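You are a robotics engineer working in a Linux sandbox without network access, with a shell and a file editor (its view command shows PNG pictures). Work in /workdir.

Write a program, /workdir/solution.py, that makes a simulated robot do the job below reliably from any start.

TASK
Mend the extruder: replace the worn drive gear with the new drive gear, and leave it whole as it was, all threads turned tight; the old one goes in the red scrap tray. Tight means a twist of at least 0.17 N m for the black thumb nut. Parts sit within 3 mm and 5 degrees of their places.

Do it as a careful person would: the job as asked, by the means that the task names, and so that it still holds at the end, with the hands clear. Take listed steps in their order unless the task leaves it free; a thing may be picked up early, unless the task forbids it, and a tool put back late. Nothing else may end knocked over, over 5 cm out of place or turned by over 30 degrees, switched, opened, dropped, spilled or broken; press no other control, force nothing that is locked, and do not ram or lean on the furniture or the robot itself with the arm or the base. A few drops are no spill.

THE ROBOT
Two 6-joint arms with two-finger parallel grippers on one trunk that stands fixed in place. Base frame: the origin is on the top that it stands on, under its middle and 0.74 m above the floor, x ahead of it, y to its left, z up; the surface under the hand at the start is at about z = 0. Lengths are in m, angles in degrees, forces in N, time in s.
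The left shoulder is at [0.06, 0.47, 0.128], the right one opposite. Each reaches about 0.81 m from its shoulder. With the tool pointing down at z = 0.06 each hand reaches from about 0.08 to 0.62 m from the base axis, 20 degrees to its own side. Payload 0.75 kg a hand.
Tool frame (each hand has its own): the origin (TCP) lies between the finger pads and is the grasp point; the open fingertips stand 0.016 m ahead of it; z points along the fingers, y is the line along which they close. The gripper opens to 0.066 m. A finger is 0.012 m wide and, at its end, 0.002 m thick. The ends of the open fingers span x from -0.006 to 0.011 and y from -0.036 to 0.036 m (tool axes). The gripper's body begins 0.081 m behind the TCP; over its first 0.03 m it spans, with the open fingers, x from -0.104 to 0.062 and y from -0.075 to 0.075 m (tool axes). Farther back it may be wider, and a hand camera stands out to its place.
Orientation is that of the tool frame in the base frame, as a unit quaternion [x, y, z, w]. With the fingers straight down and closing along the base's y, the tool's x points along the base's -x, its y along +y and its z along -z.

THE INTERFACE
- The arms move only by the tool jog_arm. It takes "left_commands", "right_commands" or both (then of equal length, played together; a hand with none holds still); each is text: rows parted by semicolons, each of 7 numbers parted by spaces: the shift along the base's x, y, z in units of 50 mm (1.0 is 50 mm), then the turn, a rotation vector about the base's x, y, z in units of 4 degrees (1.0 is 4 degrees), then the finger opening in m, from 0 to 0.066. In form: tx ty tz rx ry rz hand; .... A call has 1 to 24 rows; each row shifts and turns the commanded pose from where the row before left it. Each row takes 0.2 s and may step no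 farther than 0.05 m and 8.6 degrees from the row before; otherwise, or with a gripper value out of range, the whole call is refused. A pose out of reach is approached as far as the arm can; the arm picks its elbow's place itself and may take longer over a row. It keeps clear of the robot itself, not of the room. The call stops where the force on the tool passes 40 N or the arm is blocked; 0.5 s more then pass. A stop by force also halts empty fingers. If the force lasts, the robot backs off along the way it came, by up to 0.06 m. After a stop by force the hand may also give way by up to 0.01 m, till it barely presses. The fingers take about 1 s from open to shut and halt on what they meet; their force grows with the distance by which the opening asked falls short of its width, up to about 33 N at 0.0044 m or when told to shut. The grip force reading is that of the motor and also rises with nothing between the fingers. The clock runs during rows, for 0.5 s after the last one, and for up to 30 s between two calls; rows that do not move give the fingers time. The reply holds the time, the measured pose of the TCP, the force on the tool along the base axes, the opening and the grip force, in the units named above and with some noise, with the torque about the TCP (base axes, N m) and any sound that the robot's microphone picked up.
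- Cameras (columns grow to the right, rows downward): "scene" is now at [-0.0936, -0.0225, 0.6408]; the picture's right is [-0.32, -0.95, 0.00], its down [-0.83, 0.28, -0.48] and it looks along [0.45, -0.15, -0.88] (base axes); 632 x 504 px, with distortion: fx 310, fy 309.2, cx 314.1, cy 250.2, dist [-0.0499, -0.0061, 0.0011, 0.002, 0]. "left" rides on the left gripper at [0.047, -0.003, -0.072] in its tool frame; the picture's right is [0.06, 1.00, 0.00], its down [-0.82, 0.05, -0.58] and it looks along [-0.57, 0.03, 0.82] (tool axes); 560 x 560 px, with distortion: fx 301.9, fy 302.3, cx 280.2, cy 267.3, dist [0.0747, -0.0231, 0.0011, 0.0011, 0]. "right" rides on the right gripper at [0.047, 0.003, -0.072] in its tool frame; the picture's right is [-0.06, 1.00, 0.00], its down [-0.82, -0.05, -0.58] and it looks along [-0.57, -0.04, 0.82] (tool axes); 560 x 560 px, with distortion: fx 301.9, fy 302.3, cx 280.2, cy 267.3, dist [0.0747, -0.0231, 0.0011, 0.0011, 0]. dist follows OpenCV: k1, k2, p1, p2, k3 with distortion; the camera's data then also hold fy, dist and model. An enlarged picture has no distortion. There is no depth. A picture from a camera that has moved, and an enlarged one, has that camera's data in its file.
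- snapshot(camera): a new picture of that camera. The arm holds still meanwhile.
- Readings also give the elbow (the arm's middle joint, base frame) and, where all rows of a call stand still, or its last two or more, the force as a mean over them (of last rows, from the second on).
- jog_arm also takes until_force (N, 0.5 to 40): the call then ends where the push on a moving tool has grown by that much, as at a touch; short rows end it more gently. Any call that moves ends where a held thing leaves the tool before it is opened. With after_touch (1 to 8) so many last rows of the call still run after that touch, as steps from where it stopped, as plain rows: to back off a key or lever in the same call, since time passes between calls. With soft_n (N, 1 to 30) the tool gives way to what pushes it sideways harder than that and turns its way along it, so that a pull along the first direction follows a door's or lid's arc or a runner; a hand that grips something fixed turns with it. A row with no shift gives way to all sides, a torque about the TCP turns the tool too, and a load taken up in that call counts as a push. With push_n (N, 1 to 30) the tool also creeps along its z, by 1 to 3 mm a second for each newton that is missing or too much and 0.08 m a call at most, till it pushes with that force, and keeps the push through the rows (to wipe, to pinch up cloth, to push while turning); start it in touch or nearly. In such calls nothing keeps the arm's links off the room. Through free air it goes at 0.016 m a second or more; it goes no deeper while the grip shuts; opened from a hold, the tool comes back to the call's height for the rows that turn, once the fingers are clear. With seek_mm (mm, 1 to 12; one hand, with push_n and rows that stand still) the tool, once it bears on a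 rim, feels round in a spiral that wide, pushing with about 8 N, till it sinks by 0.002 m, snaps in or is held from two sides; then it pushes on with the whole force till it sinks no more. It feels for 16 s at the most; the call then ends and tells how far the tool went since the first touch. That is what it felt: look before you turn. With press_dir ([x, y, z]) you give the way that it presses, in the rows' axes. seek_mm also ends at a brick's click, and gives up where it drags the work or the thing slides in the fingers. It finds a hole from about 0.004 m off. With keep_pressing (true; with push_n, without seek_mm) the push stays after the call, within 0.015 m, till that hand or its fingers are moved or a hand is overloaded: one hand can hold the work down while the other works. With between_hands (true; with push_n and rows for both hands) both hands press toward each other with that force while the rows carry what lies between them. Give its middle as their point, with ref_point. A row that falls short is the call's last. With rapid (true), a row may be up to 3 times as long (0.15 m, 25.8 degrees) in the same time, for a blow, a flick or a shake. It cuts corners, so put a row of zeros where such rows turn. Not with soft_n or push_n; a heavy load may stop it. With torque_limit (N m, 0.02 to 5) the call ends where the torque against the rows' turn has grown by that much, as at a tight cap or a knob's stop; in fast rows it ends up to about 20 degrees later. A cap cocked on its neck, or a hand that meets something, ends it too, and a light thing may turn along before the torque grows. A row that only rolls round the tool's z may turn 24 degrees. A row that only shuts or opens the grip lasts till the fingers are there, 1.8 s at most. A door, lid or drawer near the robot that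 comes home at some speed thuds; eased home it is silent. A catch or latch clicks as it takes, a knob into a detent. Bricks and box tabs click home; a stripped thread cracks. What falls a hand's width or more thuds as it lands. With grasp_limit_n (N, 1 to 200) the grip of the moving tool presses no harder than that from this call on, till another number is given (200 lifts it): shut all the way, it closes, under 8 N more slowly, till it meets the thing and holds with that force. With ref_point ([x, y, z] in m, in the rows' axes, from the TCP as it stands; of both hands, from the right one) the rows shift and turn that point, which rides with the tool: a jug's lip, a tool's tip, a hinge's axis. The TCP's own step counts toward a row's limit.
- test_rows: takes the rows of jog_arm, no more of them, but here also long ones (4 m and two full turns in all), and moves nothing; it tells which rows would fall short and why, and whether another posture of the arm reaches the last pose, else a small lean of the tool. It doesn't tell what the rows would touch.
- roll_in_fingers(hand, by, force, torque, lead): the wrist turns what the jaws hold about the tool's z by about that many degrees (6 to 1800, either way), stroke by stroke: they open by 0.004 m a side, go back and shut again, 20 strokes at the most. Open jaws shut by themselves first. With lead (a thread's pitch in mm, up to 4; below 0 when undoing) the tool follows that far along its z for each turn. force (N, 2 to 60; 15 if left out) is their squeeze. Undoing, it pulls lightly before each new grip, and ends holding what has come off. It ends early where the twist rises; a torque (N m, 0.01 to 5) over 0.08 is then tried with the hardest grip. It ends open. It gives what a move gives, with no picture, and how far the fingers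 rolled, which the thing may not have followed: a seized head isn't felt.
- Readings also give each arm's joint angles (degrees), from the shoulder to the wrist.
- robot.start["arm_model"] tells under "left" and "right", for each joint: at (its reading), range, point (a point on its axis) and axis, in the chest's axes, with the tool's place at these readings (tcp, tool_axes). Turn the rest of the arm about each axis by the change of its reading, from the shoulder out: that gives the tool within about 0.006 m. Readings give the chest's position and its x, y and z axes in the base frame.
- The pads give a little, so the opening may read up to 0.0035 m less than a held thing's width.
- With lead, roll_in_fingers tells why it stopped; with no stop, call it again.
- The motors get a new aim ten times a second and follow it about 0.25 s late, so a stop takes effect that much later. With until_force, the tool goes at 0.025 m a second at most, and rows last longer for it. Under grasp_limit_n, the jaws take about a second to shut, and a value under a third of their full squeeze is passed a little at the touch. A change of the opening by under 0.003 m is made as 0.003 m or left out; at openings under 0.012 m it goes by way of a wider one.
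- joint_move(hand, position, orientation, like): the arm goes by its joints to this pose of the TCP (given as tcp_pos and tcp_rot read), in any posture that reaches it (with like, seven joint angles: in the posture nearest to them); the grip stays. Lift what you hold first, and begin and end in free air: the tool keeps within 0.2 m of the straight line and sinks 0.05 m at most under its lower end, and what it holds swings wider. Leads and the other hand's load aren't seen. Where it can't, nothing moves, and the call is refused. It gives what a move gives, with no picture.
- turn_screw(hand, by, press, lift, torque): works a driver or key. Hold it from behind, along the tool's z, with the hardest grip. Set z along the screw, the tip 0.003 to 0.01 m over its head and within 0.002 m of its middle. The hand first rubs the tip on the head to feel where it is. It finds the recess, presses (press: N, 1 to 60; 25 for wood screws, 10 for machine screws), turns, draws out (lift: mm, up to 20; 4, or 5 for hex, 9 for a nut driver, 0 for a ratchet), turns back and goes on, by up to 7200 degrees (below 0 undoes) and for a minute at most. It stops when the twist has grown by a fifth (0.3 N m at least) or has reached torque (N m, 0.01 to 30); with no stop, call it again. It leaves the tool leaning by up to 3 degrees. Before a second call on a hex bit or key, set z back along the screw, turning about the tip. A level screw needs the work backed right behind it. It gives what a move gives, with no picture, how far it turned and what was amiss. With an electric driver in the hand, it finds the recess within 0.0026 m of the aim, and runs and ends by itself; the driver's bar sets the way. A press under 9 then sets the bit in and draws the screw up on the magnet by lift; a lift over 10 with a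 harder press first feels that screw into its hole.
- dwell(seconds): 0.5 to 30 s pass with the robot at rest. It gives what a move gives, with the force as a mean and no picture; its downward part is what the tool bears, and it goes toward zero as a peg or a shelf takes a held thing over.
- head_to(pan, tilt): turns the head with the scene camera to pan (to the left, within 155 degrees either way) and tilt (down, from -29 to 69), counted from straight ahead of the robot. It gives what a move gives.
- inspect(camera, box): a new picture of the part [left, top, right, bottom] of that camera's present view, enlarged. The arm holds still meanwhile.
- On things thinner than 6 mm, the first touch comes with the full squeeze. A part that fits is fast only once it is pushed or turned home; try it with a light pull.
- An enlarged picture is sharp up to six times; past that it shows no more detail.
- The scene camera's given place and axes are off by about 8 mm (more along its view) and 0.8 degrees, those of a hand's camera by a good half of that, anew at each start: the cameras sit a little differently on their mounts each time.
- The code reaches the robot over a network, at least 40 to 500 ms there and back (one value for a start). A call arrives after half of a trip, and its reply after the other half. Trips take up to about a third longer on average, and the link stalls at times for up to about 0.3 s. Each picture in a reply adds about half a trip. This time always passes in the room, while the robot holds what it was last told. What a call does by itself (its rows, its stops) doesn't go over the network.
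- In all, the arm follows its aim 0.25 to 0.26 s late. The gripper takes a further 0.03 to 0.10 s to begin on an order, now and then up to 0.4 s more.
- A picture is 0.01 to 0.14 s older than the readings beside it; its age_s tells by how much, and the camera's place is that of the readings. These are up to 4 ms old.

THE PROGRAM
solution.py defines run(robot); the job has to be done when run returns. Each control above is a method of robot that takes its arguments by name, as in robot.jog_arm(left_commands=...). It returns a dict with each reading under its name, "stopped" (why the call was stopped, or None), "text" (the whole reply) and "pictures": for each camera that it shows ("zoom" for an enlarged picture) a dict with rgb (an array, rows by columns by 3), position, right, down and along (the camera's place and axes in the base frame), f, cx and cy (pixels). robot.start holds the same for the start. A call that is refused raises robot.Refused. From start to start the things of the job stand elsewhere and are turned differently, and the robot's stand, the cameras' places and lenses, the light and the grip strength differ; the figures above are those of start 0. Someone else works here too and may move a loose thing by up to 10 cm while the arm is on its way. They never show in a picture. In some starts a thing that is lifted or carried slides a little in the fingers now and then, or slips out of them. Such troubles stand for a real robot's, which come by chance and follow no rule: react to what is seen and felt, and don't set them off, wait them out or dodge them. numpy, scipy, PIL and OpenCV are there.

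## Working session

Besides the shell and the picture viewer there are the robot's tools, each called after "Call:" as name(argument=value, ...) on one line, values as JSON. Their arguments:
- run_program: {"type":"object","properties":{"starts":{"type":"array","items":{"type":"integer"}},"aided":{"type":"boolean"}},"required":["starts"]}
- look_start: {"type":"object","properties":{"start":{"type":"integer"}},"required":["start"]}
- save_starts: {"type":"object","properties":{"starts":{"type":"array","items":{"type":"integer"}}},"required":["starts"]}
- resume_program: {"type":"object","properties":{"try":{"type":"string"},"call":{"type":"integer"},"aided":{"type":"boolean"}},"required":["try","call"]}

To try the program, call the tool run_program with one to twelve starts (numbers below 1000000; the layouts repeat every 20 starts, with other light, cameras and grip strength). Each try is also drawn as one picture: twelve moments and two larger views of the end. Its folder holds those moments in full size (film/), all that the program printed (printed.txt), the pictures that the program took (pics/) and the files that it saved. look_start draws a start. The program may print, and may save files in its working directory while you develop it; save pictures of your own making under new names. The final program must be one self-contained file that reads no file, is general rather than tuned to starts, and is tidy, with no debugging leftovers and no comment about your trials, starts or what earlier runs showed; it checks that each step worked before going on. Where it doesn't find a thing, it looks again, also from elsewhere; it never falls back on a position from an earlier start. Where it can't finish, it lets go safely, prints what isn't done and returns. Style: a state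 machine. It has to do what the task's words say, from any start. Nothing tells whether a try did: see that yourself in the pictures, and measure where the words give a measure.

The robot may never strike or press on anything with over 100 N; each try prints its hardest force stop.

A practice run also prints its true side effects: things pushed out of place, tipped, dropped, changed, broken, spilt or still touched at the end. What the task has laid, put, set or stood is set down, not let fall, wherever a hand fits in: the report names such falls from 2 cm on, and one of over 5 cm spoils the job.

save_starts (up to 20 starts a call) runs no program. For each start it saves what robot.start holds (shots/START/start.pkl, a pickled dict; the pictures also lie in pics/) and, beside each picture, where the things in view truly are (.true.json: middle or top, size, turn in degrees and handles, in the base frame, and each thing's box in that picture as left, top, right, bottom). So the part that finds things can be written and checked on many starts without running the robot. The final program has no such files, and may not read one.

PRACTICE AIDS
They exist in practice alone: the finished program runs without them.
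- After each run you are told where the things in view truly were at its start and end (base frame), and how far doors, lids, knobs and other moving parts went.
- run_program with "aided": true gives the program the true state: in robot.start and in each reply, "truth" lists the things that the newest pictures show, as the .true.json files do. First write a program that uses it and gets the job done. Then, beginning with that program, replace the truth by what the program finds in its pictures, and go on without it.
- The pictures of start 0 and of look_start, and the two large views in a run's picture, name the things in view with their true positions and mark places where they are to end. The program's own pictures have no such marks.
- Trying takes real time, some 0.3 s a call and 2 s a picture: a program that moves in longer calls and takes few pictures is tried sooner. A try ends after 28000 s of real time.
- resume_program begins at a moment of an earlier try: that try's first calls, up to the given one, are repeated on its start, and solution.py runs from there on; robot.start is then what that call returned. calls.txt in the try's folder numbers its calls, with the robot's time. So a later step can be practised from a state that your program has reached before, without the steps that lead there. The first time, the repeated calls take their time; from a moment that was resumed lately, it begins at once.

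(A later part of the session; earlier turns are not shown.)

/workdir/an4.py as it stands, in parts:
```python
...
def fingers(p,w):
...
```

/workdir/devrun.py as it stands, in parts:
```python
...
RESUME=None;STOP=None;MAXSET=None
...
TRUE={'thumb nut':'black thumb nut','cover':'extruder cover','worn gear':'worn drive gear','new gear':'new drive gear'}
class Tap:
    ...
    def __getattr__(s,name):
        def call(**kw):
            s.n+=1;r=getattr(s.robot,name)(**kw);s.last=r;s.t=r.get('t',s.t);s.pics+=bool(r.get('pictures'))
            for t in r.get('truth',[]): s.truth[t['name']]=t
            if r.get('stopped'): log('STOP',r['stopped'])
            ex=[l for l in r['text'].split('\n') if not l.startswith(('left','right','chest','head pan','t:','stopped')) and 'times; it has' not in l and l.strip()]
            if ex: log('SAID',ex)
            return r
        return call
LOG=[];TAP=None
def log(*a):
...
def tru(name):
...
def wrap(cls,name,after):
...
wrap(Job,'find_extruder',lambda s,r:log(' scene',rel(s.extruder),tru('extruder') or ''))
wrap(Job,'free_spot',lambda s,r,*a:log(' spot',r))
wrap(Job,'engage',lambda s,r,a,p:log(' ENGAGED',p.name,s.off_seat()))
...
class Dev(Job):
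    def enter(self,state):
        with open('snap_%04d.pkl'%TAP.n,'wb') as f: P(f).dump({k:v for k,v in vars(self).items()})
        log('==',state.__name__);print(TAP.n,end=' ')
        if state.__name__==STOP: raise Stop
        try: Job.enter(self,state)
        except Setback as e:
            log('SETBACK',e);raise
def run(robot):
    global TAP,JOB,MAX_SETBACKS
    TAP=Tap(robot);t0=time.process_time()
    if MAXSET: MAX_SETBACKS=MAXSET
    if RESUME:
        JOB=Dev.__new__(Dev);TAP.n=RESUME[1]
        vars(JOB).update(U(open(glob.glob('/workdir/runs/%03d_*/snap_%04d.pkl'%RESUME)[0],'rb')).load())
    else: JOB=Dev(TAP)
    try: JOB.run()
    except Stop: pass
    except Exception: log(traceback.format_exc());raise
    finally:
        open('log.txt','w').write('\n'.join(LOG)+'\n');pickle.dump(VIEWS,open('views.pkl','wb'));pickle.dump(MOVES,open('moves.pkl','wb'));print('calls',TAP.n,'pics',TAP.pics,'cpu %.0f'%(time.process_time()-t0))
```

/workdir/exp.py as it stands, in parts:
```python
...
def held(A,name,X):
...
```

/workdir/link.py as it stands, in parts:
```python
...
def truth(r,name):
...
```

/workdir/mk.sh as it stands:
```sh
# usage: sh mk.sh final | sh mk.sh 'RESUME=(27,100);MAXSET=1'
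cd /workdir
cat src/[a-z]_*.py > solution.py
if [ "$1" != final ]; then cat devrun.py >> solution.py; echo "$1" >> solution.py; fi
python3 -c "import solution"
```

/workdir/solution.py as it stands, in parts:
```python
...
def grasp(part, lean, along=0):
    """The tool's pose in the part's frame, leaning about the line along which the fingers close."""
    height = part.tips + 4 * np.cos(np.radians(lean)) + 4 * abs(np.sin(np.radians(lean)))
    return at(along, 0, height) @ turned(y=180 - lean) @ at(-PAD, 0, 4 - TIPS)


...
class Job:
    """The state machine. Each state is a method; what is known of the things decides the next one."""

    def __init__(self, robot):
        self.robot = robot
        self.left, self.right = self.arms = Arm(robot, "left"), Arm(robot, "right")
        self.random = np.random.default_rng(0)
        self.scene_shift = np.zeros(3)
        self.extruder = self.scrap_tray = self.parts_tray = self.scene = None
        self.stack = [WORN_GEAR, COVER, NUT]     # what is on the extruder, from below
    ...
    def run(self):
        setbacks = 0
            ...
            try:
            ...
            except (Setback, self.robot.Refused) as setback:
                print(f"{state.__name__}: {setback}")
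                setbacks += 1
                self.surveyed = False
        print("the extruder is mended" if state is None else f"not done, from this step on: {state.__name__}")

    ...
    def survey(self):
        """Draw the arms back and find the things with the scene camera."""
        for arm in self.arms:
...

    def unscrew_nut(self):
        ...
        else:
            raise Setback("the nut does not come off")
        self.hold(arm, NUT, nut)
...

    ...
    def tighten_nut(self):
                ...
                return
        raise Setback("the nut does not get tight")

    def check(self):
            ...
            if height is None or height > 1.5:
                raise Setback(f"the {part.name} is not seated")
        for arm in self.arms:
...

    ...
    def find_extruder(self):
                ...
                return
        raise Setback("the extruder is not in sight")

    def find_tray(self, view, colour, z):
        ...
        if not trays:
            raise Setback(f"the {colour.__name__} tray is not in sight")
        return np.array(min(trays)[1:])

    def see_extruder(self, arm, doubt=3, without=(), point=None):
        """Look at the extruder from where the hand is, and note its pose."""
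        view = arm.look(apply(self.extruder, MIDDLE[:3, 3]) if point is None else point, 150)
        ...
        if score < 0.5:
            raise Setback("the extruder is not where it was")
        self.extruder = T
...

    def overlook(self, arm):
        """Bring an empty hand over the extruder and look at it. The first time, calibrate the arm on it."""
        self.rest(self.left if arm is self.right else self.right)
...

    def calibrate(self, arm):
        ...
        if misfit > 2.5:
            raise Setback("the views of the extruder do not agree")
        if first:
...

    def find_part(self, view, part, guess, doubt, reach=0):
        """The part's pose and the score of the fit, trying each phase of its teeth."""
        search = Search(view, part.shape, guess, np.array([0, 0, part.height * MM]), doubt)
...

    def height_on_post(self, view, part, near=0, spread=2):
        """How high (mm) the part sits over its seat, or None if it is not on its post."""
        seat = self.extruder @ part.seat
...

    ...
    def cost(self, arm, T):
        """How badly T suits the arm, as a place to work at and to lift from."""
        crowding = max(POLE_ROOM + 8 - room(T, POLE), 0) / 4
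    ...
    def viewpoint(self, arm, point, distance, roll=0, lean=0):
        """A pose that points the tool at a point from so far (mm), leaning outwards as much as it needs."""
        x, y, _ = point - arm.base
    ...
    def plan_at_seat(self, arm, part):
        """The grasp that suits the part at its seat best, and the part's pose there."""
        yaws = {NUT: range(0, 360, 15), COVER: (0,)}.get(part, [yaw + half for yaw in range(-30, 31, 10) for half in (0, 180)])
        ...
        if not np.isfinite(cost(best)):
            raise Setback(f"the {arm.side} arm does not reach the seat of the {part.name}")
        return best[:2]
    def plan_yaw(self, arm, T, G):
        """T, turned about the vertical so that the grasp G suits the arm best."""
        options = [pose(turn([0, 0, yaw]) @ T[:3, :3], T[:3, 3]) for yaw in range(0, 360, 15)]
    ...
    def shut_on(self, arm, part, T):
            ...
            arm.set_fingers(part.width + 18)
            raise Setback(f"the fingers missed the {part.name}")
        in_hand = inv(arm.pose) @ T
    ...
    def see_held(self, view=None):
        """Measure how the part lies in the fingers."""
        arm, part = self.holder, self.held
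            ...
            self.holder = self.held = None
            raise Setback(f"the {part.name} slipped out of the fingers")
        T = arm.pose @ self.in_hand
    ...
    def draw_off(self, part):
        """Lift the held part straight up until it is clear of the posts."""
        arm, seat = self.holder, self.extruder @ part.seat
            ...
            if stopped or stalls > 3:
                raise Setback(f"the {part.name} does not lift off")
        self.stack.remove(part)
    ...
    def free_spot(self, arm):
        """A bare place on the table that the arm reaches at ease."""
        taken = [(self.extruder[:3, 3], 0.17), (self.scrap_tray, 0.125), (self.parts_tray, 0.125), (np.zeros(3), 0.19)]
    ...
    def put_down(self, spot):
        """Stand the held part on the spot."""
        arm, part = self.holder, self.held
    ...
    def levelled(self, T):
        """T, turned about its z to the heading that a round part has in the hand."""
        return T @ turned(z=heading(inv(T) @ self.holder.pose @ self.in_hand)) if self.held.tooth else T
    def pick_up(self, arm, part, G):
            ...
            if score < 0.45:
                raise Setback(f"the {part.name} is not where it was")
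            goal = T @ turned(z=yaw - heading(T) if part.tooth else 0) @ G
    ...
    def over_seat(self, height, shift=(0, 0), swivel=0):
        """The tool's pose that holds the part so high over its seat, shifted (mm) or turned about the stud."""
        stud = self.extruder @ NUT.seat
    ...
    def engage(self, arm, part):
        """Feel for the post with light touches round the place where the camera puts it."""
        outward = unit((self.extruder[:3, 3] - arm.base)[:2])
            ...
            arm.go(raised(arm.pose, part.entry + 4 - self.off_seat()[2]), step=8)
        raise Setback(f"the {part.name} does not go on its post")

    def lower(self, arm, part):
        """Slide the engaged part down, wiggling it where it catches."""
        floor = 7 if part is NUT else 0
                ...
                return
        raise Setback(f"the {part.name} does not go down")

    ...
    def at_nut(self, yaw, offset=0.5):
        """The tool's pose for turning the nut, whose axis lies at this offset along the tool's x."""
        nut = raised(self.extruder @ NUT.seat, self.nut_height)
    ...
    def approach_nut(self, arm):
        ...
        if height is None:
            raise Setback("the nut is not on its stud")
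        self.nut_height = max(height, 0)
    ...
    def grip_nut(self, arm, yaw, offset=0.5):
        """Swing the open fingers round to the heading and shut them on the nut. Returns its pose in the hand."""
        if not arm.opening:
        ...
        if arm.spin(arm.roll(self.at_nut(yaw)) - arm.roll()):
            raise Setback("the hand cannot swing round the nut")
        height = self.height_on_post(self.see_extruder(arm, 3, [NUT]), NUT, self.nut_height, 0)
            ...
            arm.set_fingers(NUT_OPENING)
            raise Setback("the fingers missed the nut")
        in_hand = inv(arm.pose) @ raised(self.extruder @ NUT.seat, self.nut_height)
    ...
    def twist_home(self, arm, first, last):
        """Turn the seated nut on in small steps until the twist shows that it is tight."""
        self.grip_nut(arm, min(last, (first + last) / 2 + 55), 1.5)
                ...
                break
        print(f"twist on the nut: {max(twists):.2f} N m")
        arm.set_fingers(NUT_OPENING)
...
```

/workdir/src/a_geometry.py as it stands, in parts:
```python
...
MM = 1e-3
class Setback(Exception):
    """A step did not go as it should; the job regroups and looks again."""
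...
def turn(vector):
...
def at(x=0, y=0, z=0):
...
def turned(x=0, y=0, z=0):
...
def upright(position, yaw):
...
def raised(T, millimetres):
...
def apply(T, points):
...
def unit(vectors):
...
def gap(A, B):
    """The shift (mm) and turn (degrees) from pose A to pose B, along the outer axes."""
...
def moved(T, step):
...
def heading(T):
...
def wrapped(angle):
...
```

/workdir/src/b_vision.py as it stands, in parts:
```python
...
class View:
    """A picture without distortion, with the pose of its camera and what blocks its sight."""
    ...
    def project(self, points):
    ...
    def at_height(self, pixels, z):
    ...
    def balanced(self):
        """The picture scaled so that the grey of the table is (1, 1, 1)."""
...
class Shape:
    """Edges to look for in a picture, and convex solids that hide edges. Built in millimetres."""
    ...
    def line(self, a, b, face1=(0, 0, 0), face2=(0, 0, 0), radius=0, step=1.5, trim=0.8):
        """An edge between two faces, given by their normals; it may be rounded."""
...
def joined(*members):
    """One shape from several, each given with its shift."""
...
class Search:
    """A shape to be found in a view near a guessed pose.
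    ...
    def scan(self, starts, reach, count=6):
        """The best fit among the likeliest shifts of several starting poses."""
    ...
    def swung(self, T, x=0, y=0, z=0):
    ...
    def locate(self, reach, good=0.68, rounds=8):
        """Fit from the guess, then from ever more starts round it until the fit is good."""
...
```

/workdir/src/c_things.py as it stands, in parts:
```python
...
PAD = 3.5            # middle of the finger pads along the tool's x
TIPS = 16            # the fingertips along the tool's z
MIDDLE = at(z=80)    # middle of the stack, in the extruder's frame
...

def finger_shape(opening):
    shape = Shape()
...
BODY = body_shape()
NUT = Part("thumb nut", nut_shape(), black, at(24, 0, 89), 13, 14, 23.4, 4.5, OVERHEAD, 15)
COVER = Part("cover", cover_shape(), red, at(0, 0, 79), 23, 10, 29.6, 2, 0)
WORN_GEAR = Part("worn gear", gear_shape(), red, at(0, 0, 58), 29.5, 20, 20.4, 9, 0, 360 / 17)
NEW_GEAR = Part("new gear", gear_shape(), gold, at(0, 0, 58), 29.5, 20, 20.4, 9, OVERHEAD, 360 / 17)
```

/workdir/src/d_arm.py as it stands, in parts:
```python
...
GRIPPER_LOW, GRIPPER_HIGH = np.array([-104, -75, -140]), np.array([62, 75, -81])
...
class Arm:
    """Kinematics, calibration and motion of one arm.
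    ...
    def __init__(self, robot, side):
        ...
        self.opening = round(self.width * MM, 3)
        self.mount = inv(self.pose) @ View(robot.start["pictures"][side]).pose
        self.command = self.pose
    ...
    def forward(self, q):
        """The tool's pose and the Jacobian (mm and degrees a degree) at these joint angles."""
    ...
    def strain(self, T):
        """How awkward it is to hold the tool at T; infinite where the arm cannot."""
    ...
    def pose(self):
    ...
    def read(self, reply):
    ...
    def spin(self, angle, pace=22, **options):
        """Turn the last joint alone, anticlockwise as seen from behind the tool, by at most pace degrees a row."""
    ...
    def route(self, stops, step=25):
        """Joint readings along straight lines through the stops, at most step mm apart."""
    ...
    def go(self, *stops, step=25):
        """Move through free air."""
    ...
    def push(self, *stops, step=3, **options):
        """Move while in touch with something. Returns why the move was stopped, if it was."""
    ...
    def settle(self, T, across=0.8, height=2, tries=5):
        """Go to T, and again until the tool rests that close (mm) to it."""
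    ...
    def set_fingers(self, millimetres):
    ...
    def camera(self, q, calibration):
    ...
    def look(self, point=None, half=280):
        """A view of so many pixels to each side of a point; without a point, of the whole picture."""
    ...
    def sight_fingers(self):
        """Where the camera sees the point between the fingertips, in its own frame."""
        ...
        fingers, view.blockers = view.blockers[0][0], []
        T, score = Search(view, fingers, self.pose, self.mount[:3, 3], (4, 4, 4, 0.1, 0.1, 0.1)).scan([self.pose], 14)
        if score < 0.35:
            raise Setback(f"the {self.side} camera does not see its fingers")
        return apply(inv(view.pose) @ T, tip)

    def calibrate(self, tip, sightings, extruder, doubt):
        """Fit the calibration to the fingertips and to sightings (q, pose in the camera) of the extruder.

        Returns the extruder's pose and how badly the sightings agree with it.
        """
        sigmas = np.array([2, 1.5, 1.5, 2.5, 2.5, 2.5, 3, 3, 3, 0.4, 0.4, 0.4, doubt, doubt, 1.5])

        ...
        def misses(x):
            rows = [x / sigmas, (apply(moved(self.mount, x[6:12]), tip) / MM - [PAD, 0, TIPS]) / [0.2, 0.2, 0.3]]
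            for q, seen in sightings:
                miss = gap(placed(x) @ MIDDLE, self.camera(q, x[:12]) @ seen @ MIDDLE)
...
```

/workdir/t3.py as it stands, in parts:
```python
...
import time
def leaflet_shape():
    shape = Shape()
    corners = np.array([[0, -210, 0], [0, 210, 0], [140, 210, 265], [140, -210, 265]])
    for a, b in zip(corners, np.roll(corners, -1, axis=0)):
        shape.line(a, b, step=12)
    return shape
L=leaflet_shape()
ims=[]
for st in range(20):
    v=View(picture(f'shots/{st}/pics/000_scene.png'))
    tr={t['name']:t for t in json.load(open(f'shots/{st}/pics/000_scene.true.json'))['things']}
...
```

```bash
cd /workdir && cp -r src src_v1 && python3 - <<'E'
import re
def sub(f,a,b,n=1):
    s=open(f).read();assert s.count(a)>=1,(f,a);open(f,'w').write(s.replace(a,b) if n==0 else s.replace(a,b,n))
# things
sub('src/c_things.py','''def finger_shape(opening):''','''def leaflet_shape():
    """The leaning board of the leaflet, from the middle of its foot."""
    shape = Shape()
    corners = np.array([[0, -210, 0], [0, 210, 0], [140, 210, 265], [140, -210, 265]])
    for a, b in zip(corners, np.roll(corners, -1, axis=0)):
        shape.line(a, b, step=12)
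    return shape


def finger_shape(opening):''')
# arm
sub('src/d_arm.py','''        T, score = Search(view, fingers, self.pose, self.mount[:3, 3], (4, 4, 4, 0.1, 0.1, 0.1)).scan([self.pose], 14)
        if score < 0.35:
            raise Setback(f"the {self.side} camera does not see its fingers")
        return apply(inv(view.pose) @ T, tip)

    def calibrate(self, tip, sightings, extruder, doubt):
        """Fit the calibration to the fingertips and to sightings (q, pose in the camera) of the extruder.
''','''        search = Search(view, fingers, self.pose, tip, (2, 2, 2, 0.3, 0.3, 0.3))
        T, score = max(search.fit(self.pose), search.scan([self.pose], 6), key=lambda found: found[1])
        return apply(inv(view.pose) @ T, tip) if score > 0.4 else None

    def calibrate(self, sightings, extruder, doubt, tip=None):
        """Fit the calibration to sightings (q, pose in the camera) of the extruder and to the fingertips.
''')
sub('src/d_arm.py','[2, 1.5, 1.5, 2.5, 2.5, 2.5, 3, 3, 3, 0.4','[2, 1.5, 1.5, 2.5, 2.5, 2.5, 4, 4, 4, 0.4')
sub('src/d_arm.py','''            rows = [x / sigmas, (apply(moved(self.mount, x[6:12]), tip) / MM - [PAD, 0, TIPS]) / [0.2, 0.2, 0.3]]
''','''            rows = [x / sigmas]
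            if tip is not None:
                rows.append((apply(moved(self.mount, x[6:12]), tip) / MM - [PAD, 0, TIPS]) / [0.2, 0.2, 0.3])
''')
E
cat > src/e_job.py <<'E'
# ------------------------------------------------------------------ the job

WHOLE = [NEW_GEAR, COVER, NUT]
TRAVEL = 145         # height of the tool between places
POLE = np.array([[0, 0, z] for z in np.arange(0, 0.6, 0.02)])
BOARD = np.array([[0.14 * u, y, 0.265 * u] for u in np.linspace(0, 1, 11) for y in np.linspace(-0.21, 0.21, 15)])
ROOM = 32            # from the gripper to the leaflet, and to the axis of the head's pole
TIGHT = 0.37         # twist reading (N m) to turn the nut to; it includes the wrist's friction
THREAD_PITCH, THREAD_LENGTH = 1.0, 6.2
NUT_OPENING = 36
MAX_SETBACKS = 14


def grasp(part, lean, along=0):
    """The tool's pose in the part's frame, leaning about the line along which the fingers close."""
    height = part.tips + 4 * np.cos(np.radians(lean)) + 4 * abs(np.sin(np.radians(lean)))
    return at(along, 0, height) @ turned(y=180 - lean) @ at(-PAD, 0, 4 - TIPS)


def in_reach(position):
    return -0.1 < position[0] < 0.52 and abs(position[1]) < 0.42


class Job:
    """The state machine. Each state is a method; what is known of the things decides the next one."""

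    def __init__(self, robot):
        self.robot = robot
        self.left, self.right = self.arms = Arm(robot, "left"), Arm(robot, "right")
        self.random = np.random.default_rng(0)
        self.scene_shift = np.zeros(3)
        self.extruder = self.scrap_tray = self.parts_tray = self.scene = None
        self.obstacles = POLE
        self.stack = [WORN_GEAR, COVER, NUT]     # what is on the extruder, from below
        self.places = {}                         # poses of the other parts
        self.holder = self.held = self.in_hand = None
        self.nut_height = 0
        self.surveyed = self.scrapped = self.tight = self.checked = False

    # ---- the machine

    def next_part(self):
        """The loose part that is due: the worn gear for the tray, then what the stack lacks."""
        if self.stack != WHOLE[:len(self.stack)] or self.stack == WHOLE:
            return None
        return WHOLE[len(self.stack)] if self.scrapped else WORN_GEAR

    def next_state(self):
        if not self.surveyed:
            return self.survey
        if self.held is WORN_GEAR:
            return self.scrap
        if self.held:
            return self.fit if self.held is self.next_part() else self.park
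        if self.next_part():
            return self.pick_up
        if self.stack != WHOLE:
            return self.unscrew if self.stack[-1] is NUT else self.take_off
        if not self.tight:
            return self.tighten
        return None if self.checked else self.check

    def run(self):
        setbacks = 0
        while (state := self.next_state()) and setbacks < MAX_SETBACKS:
            try:
                self.enter(state)
            except (Setback, self.robot.Refused) as setback:
                print(f"{state.__name__}: {setback}")
                setbacks += 1
                self.surveyed = False
        print("the extruder is mended" if state is None else f"not done, from this step on: {state.__name__}")

    def enter(self, state):
        print(state.__name__)
        state()

    # ---- states

    def survey(self):
        """Draw the arms back and find the things with the scene camera."""
        for arm in self.arms:
            self.rest(arm)
        self.robot.head_to(pan=0, tilt=62)
        self.scene = self.scene_view()
        self.find_extruder()
        self.find_leaflet()
        self.scrap_tray, self.parts_tray = self.find_tray(self.scene, red, 0.018), self.find_tray(self.scene, blue, 0.008)
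        if NEW_GEAR not in self.stack and self.held is not NEW_GEAR:
            self.places[NEW_GEAR] = upright(self.parts_tray * [1, 1, 0] + [0, 0, 0.006], 0)
        self.surveyed = True

    def unscrew(self):
        arm = self.nearer_arm(NUT)
        self.approach_nut(arm)
        undone = self.nut_height
        for _ in range(30):
            first, last = self.stroke(arm)
            if undone > THREAD_LENGTH + 0.3 and self.nut_height > THREAD_LENGTH - 1.4:
                in_hand = self.grip_nut(arm, last, PAD)
                if self.comes_along(arm, in_hand):
                    self.hold(arm, NUT, in_hand)
                    self.draw_off()
                    return
            self.grip_nut(arm, first)
            undone += self.turn_nut(arm, last - first)[0]
        raise Setback("the nut does not come off")

    def take_off(self):
        part = self.stack[-1]
        arm = self.right if part is WORN_GEAR else self.nearer_arm(part)
        self.overlook(arm)
        G, seat = self.plan_at_seat(arm, part)
        on_extruder = inv(self.extruder) @ seat
        arm.opening = (part.width + 18) * MM
        self.travel(arm, raised(seat @ G, 45))
        self.see_extruder(arm)
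        seat = self.extruder @ on_extruder
        arm.go(raised(seat @ G, 15), seat @ G, step=8)
        arm.settle(seat @ G)
        self.shut_on(arm, part, seat)
        self.draw_off()

    def park(self):
        self.put_down(self.free_spot(self.holder))

    def scrap(self):
        arm = self.holder
        self.travel(arm, self.viewpoint(arm, self.scrap_tray, 150))
        self.scrap_tray = self.find_tray(arm.look(), red, 0.018)
        self.put_down(self.scrap_tray * [1, 1, 0] + [0, 0, 0.004])
        self.scrapped = True

    def pick_up(self):
        part = self.next_part()
        arm = self.left if part is NEW_GEAR else self.nearer_arm(part)
        self.make_way(arm)
        G, T = self.plan_at_seat(arm, part)[0], self.places[part]
        yaw = heading(self.plan_yaw(arm, T, G) if part.tooth else T)
        arm.opening = (part.width + 18) * MM
        self.travel(arm, raised(upright(T[:3, 3], yaw) @ G, 45))
        for doubt, reach in (((12, 12, 2, 1, 1, 8), 35), ((2, 2, 1.5, 0.7, 0.7, 8), 0)):
            T, score = self.find_part(arm.look(T[:3, 3], 140 if reach or not part.tooth else 100), part, T, doubt, reach)
            if score < 0.45:
                raise Setback(f"the {part.name} is not where it was")
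            goal = T @ turned(z=yaw - heading(T) if part.tooth else 0) @ G
            if reach:
                arm.go(raised(goal, 22), goal, step=8)
            arm.settle(goal, 0.9)
        self.shut_on(arm, part, T)
        arm.go(raised(arm.pose, 20), step=8)
        self.see_held()

    def fit(self):
        """Put the held part on its post."""
        arm, part = self.holder, self.held
        G = inv(self.in_hand)
        seat = self.extruder @ part.seat
        self.travel(arm, raised((self.plan_yaw(arm, seat, G) if part.tooth else seat) @ G, part.entry + 25))
        self.see_extruder(arm, 6)
        self.engage(arm, part)
        self.lower(arm, part)
        self.let_go()
        self.nut_height = 7
        self.stack.append(part)
        height = self.height_on_post(self.overlook(arm), part, *((7, 2) if part is NUT else (0, 4)))
        if height is None or height > (9 if part is NUT else 2):
            raise Setback(f"the {part.name} is not seated")

    def tighten(self):
        arm = self.nearer_arm(NUT)
        self.approach_nut(arm)
        for _ in range(30):
            first, last = self.stroke(arm)
            self.grip_nut(arm, last)
            arm.push(raised(arm.pose, -4.5))
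            resisted = self.turn_nut(arm, first - last, pace=22 if self.nut_height > 2 else 8, torque_limit=0.15)[1]
            if resisted and self.nut_height < 2 and self.twist_home(arm, first, last):
                self.tight = True
                return
        raise Setback("the nut does not get tight")

    def check(self):
        arm = self.nearer_arm(NUT)
        view = self.overlook(arm)
        for part in (COVER, NUT):
            height = self.height_on_post(view, part)
            if height is None or height > 1.5:
                raise Setback(f"the {part.name} is not seated")
        for arm in self.arms:
            self.rest(arm)
        self.checked = True

    # ---- finding things

    def scene_view(self, box=None):
        reply = self.robot.inspect(camera="scene", box=box) if box else self.robot.snapshot(camera="scene")
        view = View(reply["pictures"]["zoom" if box else "scene"])
        view.pose[:3, 3] += self.scene_shift
        return view

    def assembly(self, without=()):
        return joined((BODY, at()), *[(part.shape, raised(part.seat, self.nut_height if part is NUT else 0))
                                      for part in self.stack if part not in without])

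    def find_extruder(self):
        patches = [centre for centre, sides in self.scene.patches(red, 0.075) if in_reach(centre) and 20 < sides[0] < 105]
        for centre in sorted(patches, key=lambda centre: centre[0]):
            x, y = np.clip(self.scene.project(centre), [75, 60], self.scene.size - [75, 60]).astype(int).tolist()
            search = Search(self.scene_view([x - 75, y - 60, x + 75, y + 60]), self.assembly(),
                            upright(centre * [1, 1, 0], 0), MIDDLE[:3, 3], (30, 30, 10, 1, 1, 300))
            yaws = range(0, 360, 5) if self.extruder is None else heading(self.extruder) + np.arange(-80, 81, 5)
            T, score = search.scan([search.swung(search.guess, z=yaw) for yaw in yaws], 45, 10)
            if score > 0.48:
                foot = self.scene.at_height(self.scene.project(T[:3, 3]), 0)
                self.extruder = upright(foot, heading(T))
                return
        raise Setback("the extruder is not in sight")

    def find_leaflet(self):
        """Search the table beyond the extruder for the leaflet, so as to keep clear of it."""
        guess = upright(self.extruder[:3, 3] * [1, 0, 0] + [0.18, 0, 0], 0)
        search = Search(self.scene, leaflet_shape(), guess, np.zeros(3), (150, 150, 6, 1, 1, 20))
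        starts = [guess @ at(x, y) @ turned(z=yaw) for x in range(-120, 121, 60) for y in range(-200, 201, 100)
                  for yaw in range(-24, 25, 4)]
        T, score = search.scan(starts, 60, 10)
        if score > 0.45:
            self.obstacles = np.r_[POLE, apply(T, BOARD)]

    def find_tray(self, view, colour, z):
        trays = [(abs(sides - 112).sum(), *centre) for centre, sides in view.patches(colour, z)
                 if in_reach(centre) and 85 < sides[1] and sides[0] < 145
                 and norm(centre[:2] - self.extruder[:2, 3]) > 0.08]
        if not trays:
            raise Setback(f"the {colour.__name__} tray is not in sight")
        return np.array(min(trays)[1:])

    def see_extruder(self, arm, doubt=3, without=(), point=None):
        """Look at the extruder from where the hand is, and note its pose."""
        view = arm.look(apply(self.extruder, MIDDLE[:3, 3]) if point is None else point, 150)
        blockers = [(part.shape, self.extruder @ raised(part.seat, self.nut_height)) for part in without]
        if self.holder is arm:
            blockers.append((self.held.shape, arm.pose @ self.in_hand))
        swing = 1 + doubt / 6
        search = Search(view, self.assembly(without), self.extruder, MIDDLE[:3, 3],
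                        (doubt, doubt, doubt, swing, swing, 1 + swing), blockers)
        T, score = search.locate(12 + 2 * doubt)
        if score < 0.5:
            raise Setback("the extruder is not where it was")
        self.extruder = T
        return view

    def make_way(self, arm):
        """Draw the other arm back. The first time that this one is to work, calibrate it on the extruder."""
        self.rest(self.left if arm is self.right else self.right)
        if not arm.calibrated:
            self.calibrate(arm)

    def overlook(self, arm):
        """Bring an empty hand over the extruder and look at it."""
        self.make_way(arm)
        self.travel(arm, self.viewpoint(arm, apply(self.extruder, [0, 0, 0.09]), 55))
        return self.see_extruder(arm, 8, [NUT] if NUT in self.stack else [])

    def calibrate(self, arm):
        first = not any(other.calibrated for other in self.arms)
        before, sightings, doubt = self.extruder, [], 10 if first else 5
        arm.opening = 0.04
        for distance, roll, lean in ((90, 0, 0), (60, 120, 20), (55, 0, 25), (60, -120, 5)):
            self.travel(arm, self.viewpoint(arm, apply(self.extruder, [0, 0, 0.09]), distance, roll, lean))
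            view = self.see_extruder(arm, (20, 10, 8, 8)[len(sightings)])
            sightings.append((arm.q, inv(view.pose) @ self.extruder))
            self.extruder, misfit = arm.calibrate(sightings, before, doubt)
        if misfit > 2.5:
            raise Setback("the views of the extruder do not agree")
        self.extruder, misfit = arm.calibrate(sightings, before, doubt, arm.sight_fingers())
        if misfit > 2.5:
            self.extruder, _ = arm.calibrate(sightings, before, doubt)
        if first:
            shift = (self.extruder - before)[:3, 3]
            self.scene_shift, self.scrap_tray, self.parts_tray = shift, self.scrap_tray + shift, self.parts_tray + shift
            self.scene.pose[:3, 3] += shift
            self.places = {part: pose(position=shift) @ T for part, T in self.places.items()}
            self.find_leaflet()
        arm.calibrated = True

    def find_part(self, view, part, guess, doubt, reach=0):
        """The part's pose and the score of the fit, trying each phase of its teeth."""
        search = Search(view, part.shape, guess, np.array([0, 0, part.height * MM]), doubt)
        starts = [search.swung(guess, z=part.tooth * k / 4) for k in ((-2, -1, 0, 1) if part.tooth else (0,))]
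        best = max((search.fit(T, (7, 5, 3.5, 2.5, 2, 1.5, 1.5)) for T in starts), key=lambda found: found[1])
        if reach and best[1] < 0.7:
            if not part.tooth:
                starts = [search.swung(guess, z=k * doubt[5] / 2) for k in range(-4, 5)]
            best = max(best, search.scan(starts, reach, 8), key=lambda found: found[1])
        return best

    def height_on_post(self, view, part, near=0, spread=2):
        """How high (mm) the part sits over its seat, or None if it is not on its post."""
        seat = self.extruder @ part.seat
        fits = [self.find_part(view, part, raised(seat, z), (0.3, 0.3, 3, 0.5, 0.5, 8 if part.tooth else 0.5))
                for z in np.arange(max(near - spread, 0), near + spread + 0.1, 2)]
        T, score = max(fits, key=lambda found: found[1])
        miss = (inv(seat) @ T)[:3, 3] / MM
        return miss[2] if score > 0.42 and norm(miss[:2]) < 2 else None

    # ---- moving about

    def nearer_arm(self, part):
        return min(self.arms, key=lambda arm: norm((self.extruder @ part.seat)[:3, 3] - arm.base))

    def room(self, T):
        """The distance (mm) from the gripper's body at T to the nearest obstacle."""
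        local = apply(inv(T), self.obstacles) / MM
        return norm(np.maximum(np.maximum(GRIPPER_LOW - local, local - GRIPPER_HIGH), 0), axis=1).min()

    def cost(self, arm, T):
        """How badly T suits the arm, as a place to work at and to lift from."""
        crowding = max(ROOM + 8 - self.room(T), 0) / 4
        return arm.strain(T) + arm.strain(self.aloft(T)) / 3 + crowding ** 2

    @staticmethod
    def aloft(T):
        return raised(T, max(TRAVEL - T[2, 3] / MM, 0))

    def viewpoint(self, arm, point, distance, roll=0, lean=0):
        """A pose that points the tool at a point from so far (mm), leaning outwards as much as it needs."""
        x, y, _ = point - arm.base
        outward = upright(point, np.degrees(np.arctan2(y, x)))
        options = [(outward @ turned(y=180 - more) @ turned(z=roll) @ at(z=-distance), more - lean)
                   for more in range(lean, 61, 5)]
        return min(options, key=lambda option: self.cost(arm, option[0]) + option[1] / 8)[0]

    def travel(self, arm, T):
        """Up, across and down to T; by a detour, and turning the hand there, where the way is tight."""
        up, over = self.aloft(arm.pose), self.aloft(T)
        spot = np.array([0.2, np.copysign(0.15, arm.base[1]), max(up[2, 3], over[2, 3])])
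        enough = min(ROOM, self.room(up) - 3, self.room(over) - 3)

        def tightest(stops):
            return min(enough, *(self.room(arm.forward(q + arm.calibration[:6])[0]) for q in arm.route([up, *stops])))

        across = max([over], [pose(up[:3, :3], spot), pose(over[:3, :3], spot), over], key=tightest)
        if up[2, 3] - arm.pose[2, 3] > 4 * MM:
            arm.go(up, step=15)
        arm.go(*across, T, step=30)

    def rest(self, arm):
        T = pose(turn([0, 180, 0]), [0.28, np.copysign(0.34, arm.base[1]), 0.2])
        if norm(gap(arm.pose, T)[:3]) > 50:
            self.travel(arm, T)

    # ---- handling parts

    def plan_at_seat(self, arm, part):
        """The grasp that suits the part at its seat best, and the part's pose there."""
        yaws = {NUT: range(0, 360, 15), COVER: (0,)}.get(part, [yaw + half for yaw in range(-30, 31, 10) for half in (0, 180)])
        leans = (part.lean,) if part is NUT else (*range(-50, 51, 10), part.lean)
        grasps = [(at(10) @ turned(z=half) if part is COVER else at()) @ grasp(part, lean)
                  for lean in leans for half in ((0, 180) if part is COVER else (0,))]
        options = [(G, self.extruder @ part.seat @ turned(z=yaw), yaw) for G in grasps for yaw in yaws]

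        def cost(option):
            G, seat, yaw = option
            lean = np.degrees(np.arcsin(-G[2, 0]))
            askew = 0 if part is NUT else np.sin(np.radians(yaw)) ** 2 * 4
            return self.cost(arm, seat @ G) + abs(lean - part.lean) / 6 + askew

        best = min(options, key=cost)
        if not np.isfinite(cost(best)):
            raise Setback(f"the {arm.side} arm does not reach the seat of the {part.name}")
        return best[:2]

    def plan_yaw(self, arm, T, G):
        """T, turned about the vertical so that the grasp G suits the arm best."""
        options = [pose(turn([0, 0, yaw]) @ T[:3, :3], T[:3, 3]) for yaw in range(0, 360, 15)]
        return min(options, key=lambda P: self.cost(arm, P @ G) + abs(arm.roll(P @ G) - arm.roll()) / 200)

    def hold(self, arm, part, in_hand):
        self.holder, self.held, self.in_hand = arm, part, in_hand
        self.places.pop(part, None)

    def shut_on(self, arm, part, T):
        arm.set_fingers(0)
        if abs(arm.width - part.width) > 3:
            arm.set_fingers(part.width + 18)
            raise Setback(f"the fingers missed the {part.name}")
        in_hand = inv(arm.pose) @ T
        in_hand[1, 3] = 0
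        self.hold(arm, part, in_hand)

    def let_go(self):
        arm, part = self.holder, self.held
        arm.set_fingers(part.width + 14)
        self.holder = self.held = None
        arm.go(raised(arm.pose, 25), step=8)

    def see_held(self, view=None):
        """Measure how the part lies in the fingers."""
        arm, part = self.holder, self.held
        if arm.width < part.width - 6:
            self.holder = self.held = None
            raise Setback(f"the {part.name} slipped out of the fingers")
        T = arm.pose @ self.in_hand
        view = view or arm.look(T[:3, 3], 100 if part.tooth else 170)
        T, score = self.find_part(view, part, T, (1.5, 1.5, 1.5, 2, 2, 8 if part.tooth else 1), 10)
        if score > 0.42:
            self.in_hand = inv(arm.pose) @ T
        return score

    def draw_off(self):
        """Lift the held part straight up until it is clear of the posts."""
        arm, part = self.holder, self.held
        seat, start, stalls = self.extruder @ part.seat, arm.pose, 0
        while (left := part.entry + 8 - gap(seat, arm.pose @ self.in_hand)[2]) > 3:
            height = gap(start, arm.pose)[2]
            stopped = arm.push(raised(start, height + min(left + 3, 10) + 2 * stalls), step=5)
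            stalls += gap(start, arm.pose)[2] < height + 2
            if stopped or stalls > 3:
                raise Setback(f"the {part.name} does not lift off")
        self.stack.remove(part)
        self.see_held()

    def free_spot(self, arm):
        """A bare place on the table that the arm reaches at ease."""
        taken = [(self.extruder[:3, 3], 0.17), (self.scrap_tray, 0.125), (self.parts_tray, 0.125)]
        taken += [(T[:3, 3], 0.09) for T in self.places.values()]
        tall = self.obstacles[self.obstacles[:, 2] > 0.05]
        around = np.array([[x, y, 0] for x in np.linspace(-0.05, 0.05, 9) for y in np.linspace(-0.05, 0.05, 9)])

        def cost(spot):
            pixels = np.clip(self.scene.project(spot + around), 0, self.scene.size - 1).astype(int)
            colours = self.scene.balanced[pixels[:, 1], pixels[:, 0]]
            odd = (colours.max(axis=1) > 1.3 * colours.min(axis=1)) | (abs(np.log(colours[:, 1] / np.median(colours[:, 1]))) > 0.4)
            crowding = sum(max(radius - norm((spot - centre)[:2]), 0) for centre, radius in taken)
            crowding += max(0.18 - norm((tall - spot)[:, :2], axis=1).min(), 0)
            reach = norm((spot - arm.base)[:2])
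            return 20 * odd.mean() + 100 * crowding + 30 * max(0.31 - reach, reach - 0.47, 0) + norm(spot - self.extruder[:3, 3])

        return min((np.array([x, y, 0]) for x in np.arange(0, 0.4, 0.02) for y in np.arange(-0.36, 0.37, 0.02)), key=cost)

    def put_down(self, spot):
        """Stand the held part on the spot."""
        arm, part = self.holder, self.held
        T = self.plan_yaw(arm, pose(position=spot), inv(self.in_hand))
        self.travel(arm, raised(T @ inv(self.in_hand), 18))
        self.see_held()
        G = self.levelled(T) @ inv(self.in_hand)
        arm.go(raised(G, 5), step=8)
        for _ in range(8):
            height = gap(G, arm.pose)[2]
            stopped = arm.push(raised(G, height - 2.5))
            if stopped or (height < 4 and height - gap(G, arm.pose)[2] < 1):
                break
        self.places[part] = arm.pose @ self.in_hand
        self.let_go()

    def levelled(self, T):
        """T, turned about its z to the heading that a round part has in the hand."""
        return T @ turned(z=heading(inv(T) @ self.holder.pose @ self.in_hand)) if self.held.tooth else T

    def over_seat(self, height, shift=(0, 0), swivel=0):
        """The tool's pose that holds the part so high over its seat, shifted (mm) or turned about the stud."""
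        stud = self.extruder @ NUT.seat
        seat = stud @ turned(z=swivel) @ inv(stud) @ self.levelled(self.extruder @ self.held.seat)
        return at(*shift, height) @ seat @ inv(self.in_hand)

    def off_seat(self):
        return gap(self.over_seat(0) @ self.in_hand, self.holder.pose @ self.in_hand)

    def engage(self, arm, part):
        """Feel for the post with light touches round the place where the camera puts it."""
        outward = unit((self.extruder[:3, 3] - arm.base)[:2])
        for touch in range(36):
            if touch % 4 == 0:
                arm.go(self.over_seat(part.entry + 5), step=8)
                view = self.see_extruder(arm, point=(arm.pose @ self.in_hand)[:3, 3])
                self.see_held(view if part.tooth else None)
            spread = min(0.12 * touch, 1.0)
            shift = self.random.normal(size=2) * spread
            arm.settle(self.over_seat(part.entry + 2.5, shift), 0.35, 2, 5)
            stalls = 0
            while stalls < 3:
                height = min(self.off_seat()[2], part.entry + 1)
                if height < part.entry - 4.2:
                    return
                rubs = [0] if stalls == 0 else np.array([1, -1, 0]) * (0.5 * stalls + 0.5 * spread)
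                if arm.push(*[self.over_seat(height - 4, shift + rub * outward) for rub in rubs], step=1.5):
                    break
                stalls += height - self.off_seat()[2] < 0.8
            arm.go(raised(arm.pose, part.entry + 4 - self.off_seat()[2]), step=8)
        raise Setback(f"the {part.name} does not go on its post")

    def lower(self, arm, part):
        """Slide the engaged part down, wiggling it where it catches."""
        floor = 7 if part is NUT else 0
        shift, stalls = np.clip(self.off_seat()[:2], -1, 1) / 2, 0
        for _ in range(40):
            height = self.off_seat()[2]
            if height < floor + 2 and (stalls or height < floor):
                return
            wiggle = self.random.normal(size=(2, 3)) * min(0.4 * stalls, 1.5)
            goal = max(height - 5, floor - 2.5)
            arm.push(*[self.over_seat(goal, shift + w[:2] / 2, 0 if part.tooth else w[2]) for w in wiggle], step=2.5)
            stalls = stalls + 1 if height - self.off_seat()[2] < 0.8 else 0
            if stalls > 3 and part.tooth:
                return
        raise Setback(f"the {part.name} does not go down")

    # ---- turning the nut

    def at_nut(self, yaw, offset=0.5):
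        """The tool's pose for turning the nut, whose axis lies at this offset along the tool's x."""
        nut = raised(self.extruder @ NUT.seat, self.nut_height)
        return nut @ turned(z=yaw - heading(nut)) @ at(z=NUT.tips + 1 + TIPS) @ turned(y=180) @ at(-offset)

    def stroke(self, arm):
        """The ends of the longest run of headings that the wrist and the obstacles allow, in anticlockwise order."""
        yaws = np.arange(-150, 151, 7.5) - arm.roll(self.at_nut(0))
        rooms = np.array([self.room(self.at_nut(yaw)) for yaw in yaws])
        clear = rooms >= min(ROOM, np.percentile(rooms, 65))
        runs = np.split(np.arange(len(yaws)), np.flatnonzero(np.diff(clear)) + 1)
        return yaws[max((run for run in runs if clear[run[0]]), key=len)[[0, -1]]]

    def approach_nut(self, arm):
        height = self.height_on_post(self.overlook(arm), NUT, 4, 4)
        if height is None:
            raise Setback("the nut is not on its stud")
        self.nut_height = max(height, 0)
        arm.opening = NUT_OPENING * MM
        self.travel(arm, raised(self.at_nut(np.mean(self.stroke(arm))), 25))
        self.see_extruder(arm, 3, [NUT])
        arm.go(self.at_nut(np.mean(self.stroke(arm))), step=8)

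    @staticmethod
    def release_nut(arm):
        if not arm.opening:
            arm.push(arm.pose, hold=1)
            arm.set_fingers(NUT_OPENING)

    def grip_nut(self, arm, yaw, offset=0.5):
        """Swing the open fingers round to the heading and shut them on the nut. Returns its pose in the hand."""
        self.release_nut(arm)
        if arm.spin(arm.roll(self.at_nut(yaw)) - arm.roll()):
            raise Setback("the hand cannot swing round the nut")
        height = self.height_on_post(self.see_extruder(arm, 3, [NUT]), NUT, self.nut_height, 0)
        self.nut_height = self.nut_height if height is None else max(height, 0)
        arm.settle(self.at_nut(yaw, offset))
        arm.set_fingers(0)
        if abs(arm.width - NUT.width) > 3:
            arm.set_fingers(NUT_OPENING)
            raise Setback("the fingers missed the nut")
        in_hand = inv(arm.pose) @ raised(self.extruder @ NUT.seat, self.nut_height)
        in_hand[1, 3] = 0
        return in_hand

    def turn_nut(self, arm, angle, **options):
        """Turn the gripped nut anticlockwise by the angle. Returns how far it should have risen, and any stop."""
        roll = arm.roll()
        stopped = arm.spin(angle, **options)
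        rise = (arm.roll() - roll) / 360 * THREAD_PITCH
        self.nut_height = max(self.nut_height + rise, 0)
        return rise, stopped

    def comes_along(self, arm, in_hand):
        """Pull lightly: does the gripped nut rise from the extruder? If not, go back down."""
        start = arm.pose
        if not arm.push(raised(start, 7)) and arm.width > NUT.width - 3:
            self.see_extruder(arm, 3, [NUT])
            if gap(self.extruder @ NUT.seat, arm.pose @ in_hand)[2] > self.nut_height + 2.2:
                return True
        arm.push(start)
        return False

    def twist_home(self, arm, first, last):
        """Turn the seated nut on in small steps until the twist shows that it is tight."""
        self.grip_nut(arm, min(last, (first + last) / 2 + 55), 1.5)
        twists, tight = [0], False
        for _ in np.arange(4, min(last - first, 110), 4):
            if arm.spin(-4, hold=1):
                break
            twists.append(arm.twist)
            steady = np.convolve(twists, [0.5, 0.5], "valid")
            tight = steady.max() > 0.28
            if steady[-1] > TIGHT or (tight and steady.argmax() < len(steady) - 3):
                break
        print(f"twist on the nut: {max(twists):.2f} N m")
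        self.release_nut(arm)
        return tight


def run(robot):
    Job(robot).run()
E
python3 - <<'E'
def sub(f,a,b):
    s=open(f).read();assert a in s,(f,a);open(f,'w').write(s.replace(a,b,1))
sub('/workdir/devrun.py',"""            for t in r.get('truth',[]): s.truth[t['name']]=t
""","""            for t in r.get('truth',[]):
                o=s.truth.get(t['name']);s.truth[t['name']]=t
                if o and 'centre' in t and t['name'] not in TRUE.values():
                    d=np.array(t['centre'])-o['centre']
                    if norm(d)>.0035 or abs(wrapped(t['yaw']-o['yaw']))>3.5: log('MOVED',t['name'],d*1e3,t['yaw']-o['yaw'],t['tilt'])
""")
sub('/workdir/devrun.py',"wrap(Job,'free_spot'","wrap(Job,'find_leaflet',lambda s,r:log(' leaflet',s.obstacles[37:38],tru('extruder leaflet') or ''))\nwrap(Job,'comes_along',lambda s,r,*a:log(' comes',r))\nwrap(Arm,'sight_fingers',lambda s,r:log(' fingers',None if r is None else apply(moved(s.mount,s.calibration[6:]),r)*1e3-[PAD,0,TIPS]))\nwrap(Job,'free_spot'")
sub('/workdir/devrun.py',"log('==',state.__name__)","log('==',state.__name__,self.held.name if self.held else '')")
sub('/workdir/devrun.py',"glob.glob('/workdir/runs/%03d_*/snap_%04d.pkl'%RESUME)[0]","'/workdir/runs/%03d_start%d/snap_%04d.pkl'%RESUME")
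sub('/workdir/devrun.py',"TAP.n=RESUME[1]","TAP.n=RESUME[2]")
E
sh mk.sh 'MAXSET=2' && cat > brief.sh <<'E'
for d in runs/$1_start*; do echo "#### $d  $(tail -1 $d/printed.txt)"; grep -E 'SETBACK|MOVED|STOP|fingers|Error|comes|ENGAGED' $d/log.txt | cut -c1-170; grep -E 'twist on|mended|not done' $d/printed.txt; done
E
```

```text
(no output)
```

Call:
run_program(starts=[0,1,2,5], aided=true)

```text
start 0: the program ran to its end; ended at 785 s after 374 calls; force stops 0; side effects: none; picture: runs/037_start0/film.png
truly, at the start (base frame, m): extruder middle [0.32, 0.005, 0.051], turned -112.0 degrees; new drive gear middle [0.305, 0.196, 0.016], turned -65.0 degrees; extruder cover middle [0.32, 0.005, 0.084], turned -112.0 degrees; black thumb nut middle [0.311, -0.017, 0.096], turned -112.0 degrees; scrap top [0.274, -0.19, 0.004], turned -75.0 degrees; red scrap tray middle [0.274, -0.19, 0.013], turned -75.0 degrees; blue parts tray middle [0.305, 0.196, 0.006], turned -65.0 degrees; extruder leaflet middle [0.529, 0.02, 0.133], turned -91.0 degrees; teal refill coil middle [0.5, 0.42, 0.018], turned -172.0 degrees
truly, at the end (base frame, m): extruder middle [0.316, -0.004, 0.051], turned -110.0 degrees; new drive gear middle [0.316, -0.003, 0.068], turned -68.0 degrees; extruder cover middle [0.317, -0.004, 0.084], turned -109.0 degrees; black thumb nut middle [0.308, -0.026, 0.096], turned -37.0 degrees; worn drive gear middle [0.273, -0.188, 0.014], turned -126.0 degrees; scrap top [0.274, -0.19, 0.004], turned -75.0 degrees; red scrap tray middle [0.274, -0.19, 0.013], turned -75.0 degrees; blue parts tray middle [0.305, 0.196, 0.006], turned -65.0 degrees; teal refill coil middle [0.5, 0.42, 0.018], turned -172.0 degrees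; extruder leaflet middle [0.529, 0.02, 0.133], turned -91.0 degrees
0 survey
5 unscrew
88 park
97 take_off
114 park
122 take_off
140 scrap
149 pick_up
175 fit
199 pick_up
pick_up: the cover is not where it was
201 survey
206 pick_up
214 fit
256 pick_up
265 fit
284 tighten
twist on the nut: 0.42 N m
370 check
the extruder is mended
calls 374 pics 69 cpu 38

start 1: the program ran to its end; ended at 415 s after 221 calls; force stops 0; side effects: none; picture: runs/037_start1/film.png
truly, at the start (base frame, m): extruder middle [0.238, 0.0, 0.051], turned -96.0 degrees; new drive gear middle [0.234, 0.17, 0.016], turned -86.0 degrees; extruder cover middle [0.238, 0.0, 0.084], turned -96.0 degrees; black thumb nut middle [0.236, -0.024, 0.096], turned -96.0 degrees; scrap top [0.24, -0.185, 0.004], turned -105.0 degrees; extruder leaflet middle [0.476, -0.073, 0.133], turned -90.0 degrees; red scrap tray middle [0.24, -0.185, 0.013], turned -105.0 degrees; blue parts tray middle [0.234, 0.17, 0.006], turned -86.0 degrees; teal refill coil middle [0.45, 0.42, 0.018], turned -172.0 degrees
truly, at the end (base frame, m): extruder middle [0.24, -0.009, 0.051], turned -101.0 degrees; new drive gear middle [0.24, -0.009, 0.068], turned -91.0 degrees; extruder cover middle [-0.081, -0.126, 0.005], turned -73.0 degrees; black thumb nut middle [0.118, -0.135, 0.007], turned 127.0 degrees; worn drive gear middle [0.24, -0.185, 0.014], turned -130.0 degrees; scrap top [0.24, -0.185, 0.004], turned -105.0 degrees; red scrap tray middle [0.24, -0.185, 0.013], turned -105.0 degrees; teal refill coil middle [0.45, 0.42, 0.018], turned -172.0 degrees; blue parts tray middle [0.235, 0.17, 0.006], turned -86.0 degrees
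0 survey
5 unscrew
91 park
99 take_off
117 park
125 take_off
144 scrap
156 pick_up
179 fit
207 pick_up
pick_up: the cover is not where it was
211 survey
218 pick_up
pick_up: the cover is not where it was
not done, from this step on: survey
calls 221 pics 46 cpu 29

start 2: the program ran to its end; ended at 84 s after 40 calls; force stops 0; side effects: none; picture: runs/037_start2/film.png
truly, at the start (base frame, m): extruder middle [0.366, -0.007, 0.051], turned -63.0 degrees; new drive gear middle [0.348, 0.146, 0.016], turned -88.0 degrees; extruder cover middle [0.366, -0.007, 0.084], turned -63.0 degrees; black thumb nut middle [0.377, -0.028, 0.096], turned -63.0 degrees; worn drive gear middle [0.366, -0.007, 0.068], turned -63.0 degrees; scrap top [0.319, -0.178, 0.004], turned -84.0 degrees; blue parts tray middle [0.348, 0.146, 0.006], turned -88.0 degrees; red scrap tray middle [0.319, -0.178, 0.013], turned -84.0 degrees; extruder leaflet middle [0.581, -0.024, 0.133], turned -93.0 degrees; teal refill coil middle [0.55, 0.42, 0.018], turned -172.0 degrees
truly, at the end (base frame, m): extruder middle [0.366, -0.005, 0.051], turned -65.0 degrees; new drive gear middle [0.348, 0.146, 0.016], turned -88.0 degrees; extruder cover middle [0.366, -0.005, 0.084], turned -66.0 degrees; black thumb nut middle [0.376, -0.027, 0.096], turned -66.0 degrees; scrap top [0.319, -0.178, 0.004], turned -84.0 degrees; red scrap tray middle [0.319, -0.178, 0.013], turned -84.0 degrees; extruder leaflet middle [0.581, -0.024, 0.133], turned -93.0 degrees; blue parts tray middle [0.348, 0.146, 0.006], turned -88.0 degrees; teal refill coil middle [0.55, 0.42, 0.018], turned -172.0 degrees
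0 survey
5 unscrew
unscrew: the right arm was stopped: stopped in row 1 (right hand): the held thing left the tool; the commanded pose is now the measured one
24 survey
29 unscrew
unscrew: the right arm was stopped: stopped in row 3 (right hand): the held thing left the tool; the commanded pose is now the measured one
not done, from this step on: survey
calls 40 pics 15 cpu 14

start 5: the program ran to its end; ended at 653 s after 340 calls; force stops 0; side effects: ex cover is still touched; picture: runs/037_start5/film.png
truly, at the start (base frame, m): extruder middle [0.281, 0.001, 0.051], turned -47.0 degrees; new drive gear middle [0.273, 0.191, 0.016], turned -110.0 degrees; extruder cover middle [0.281, 0.001, 0.084], turned -47.0 degrees; black thumb nut middle [0.298, -0.016, 0.096], turned -47.0 degrees; scrap top [0.289, -0.216, 0.004], turned -88.0 degrees; red scrap tray middle [0.289, -0.216, 0.013], turned -88.0 degrees; extruder leaflet middle [0.539, -0.108, 0.133], turned -94.0 degrees; blue parts tray middle [0.273, 0.191, 0.006], turned -110.0 degrees
truly, at the end (base frame, m): extruder middle [0.277, -0.017, 0.051], turned -60.0 degrees; new drive gear middle [0.277, -0.017, 0.068], turned -141.0 degrees; extruder cover middle [0.277, -0.017, 0.095], turned -60.0 degrees; black thumb nut middle [0.137, -0.139, 0.01], turned -174.0 degrees; worn drive gear middle [0.29, -0.218, 0.014], turned 41.0 degrees; scrap top [0.289, -0.216, 0.004], turned -88.0 degrees; red scrap tray middle [0.289, -0.216, 0.013], turned -88.0 degrees; blue parts tray middle [0.274, 0.19, 0.006], turned -110.0 degrees; extruder leaflet middle [0.539, -0.108, 0.133], turned -94.0 degrees; teal refill coil middle [0.5, 0.37, 0.018], turned -172.0 degrees
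0 survey
5 unscrew
91 park
99 take_off
114 park
123 take_off
137 scrap
149 pick_up
177 fit
207 pick_up
218 fit
fit: the cover does not go down
283 survey
288 fit
fit: the cover does not go down
not done, from this step on: survey
calls 340 pics 52 cpu 30
```

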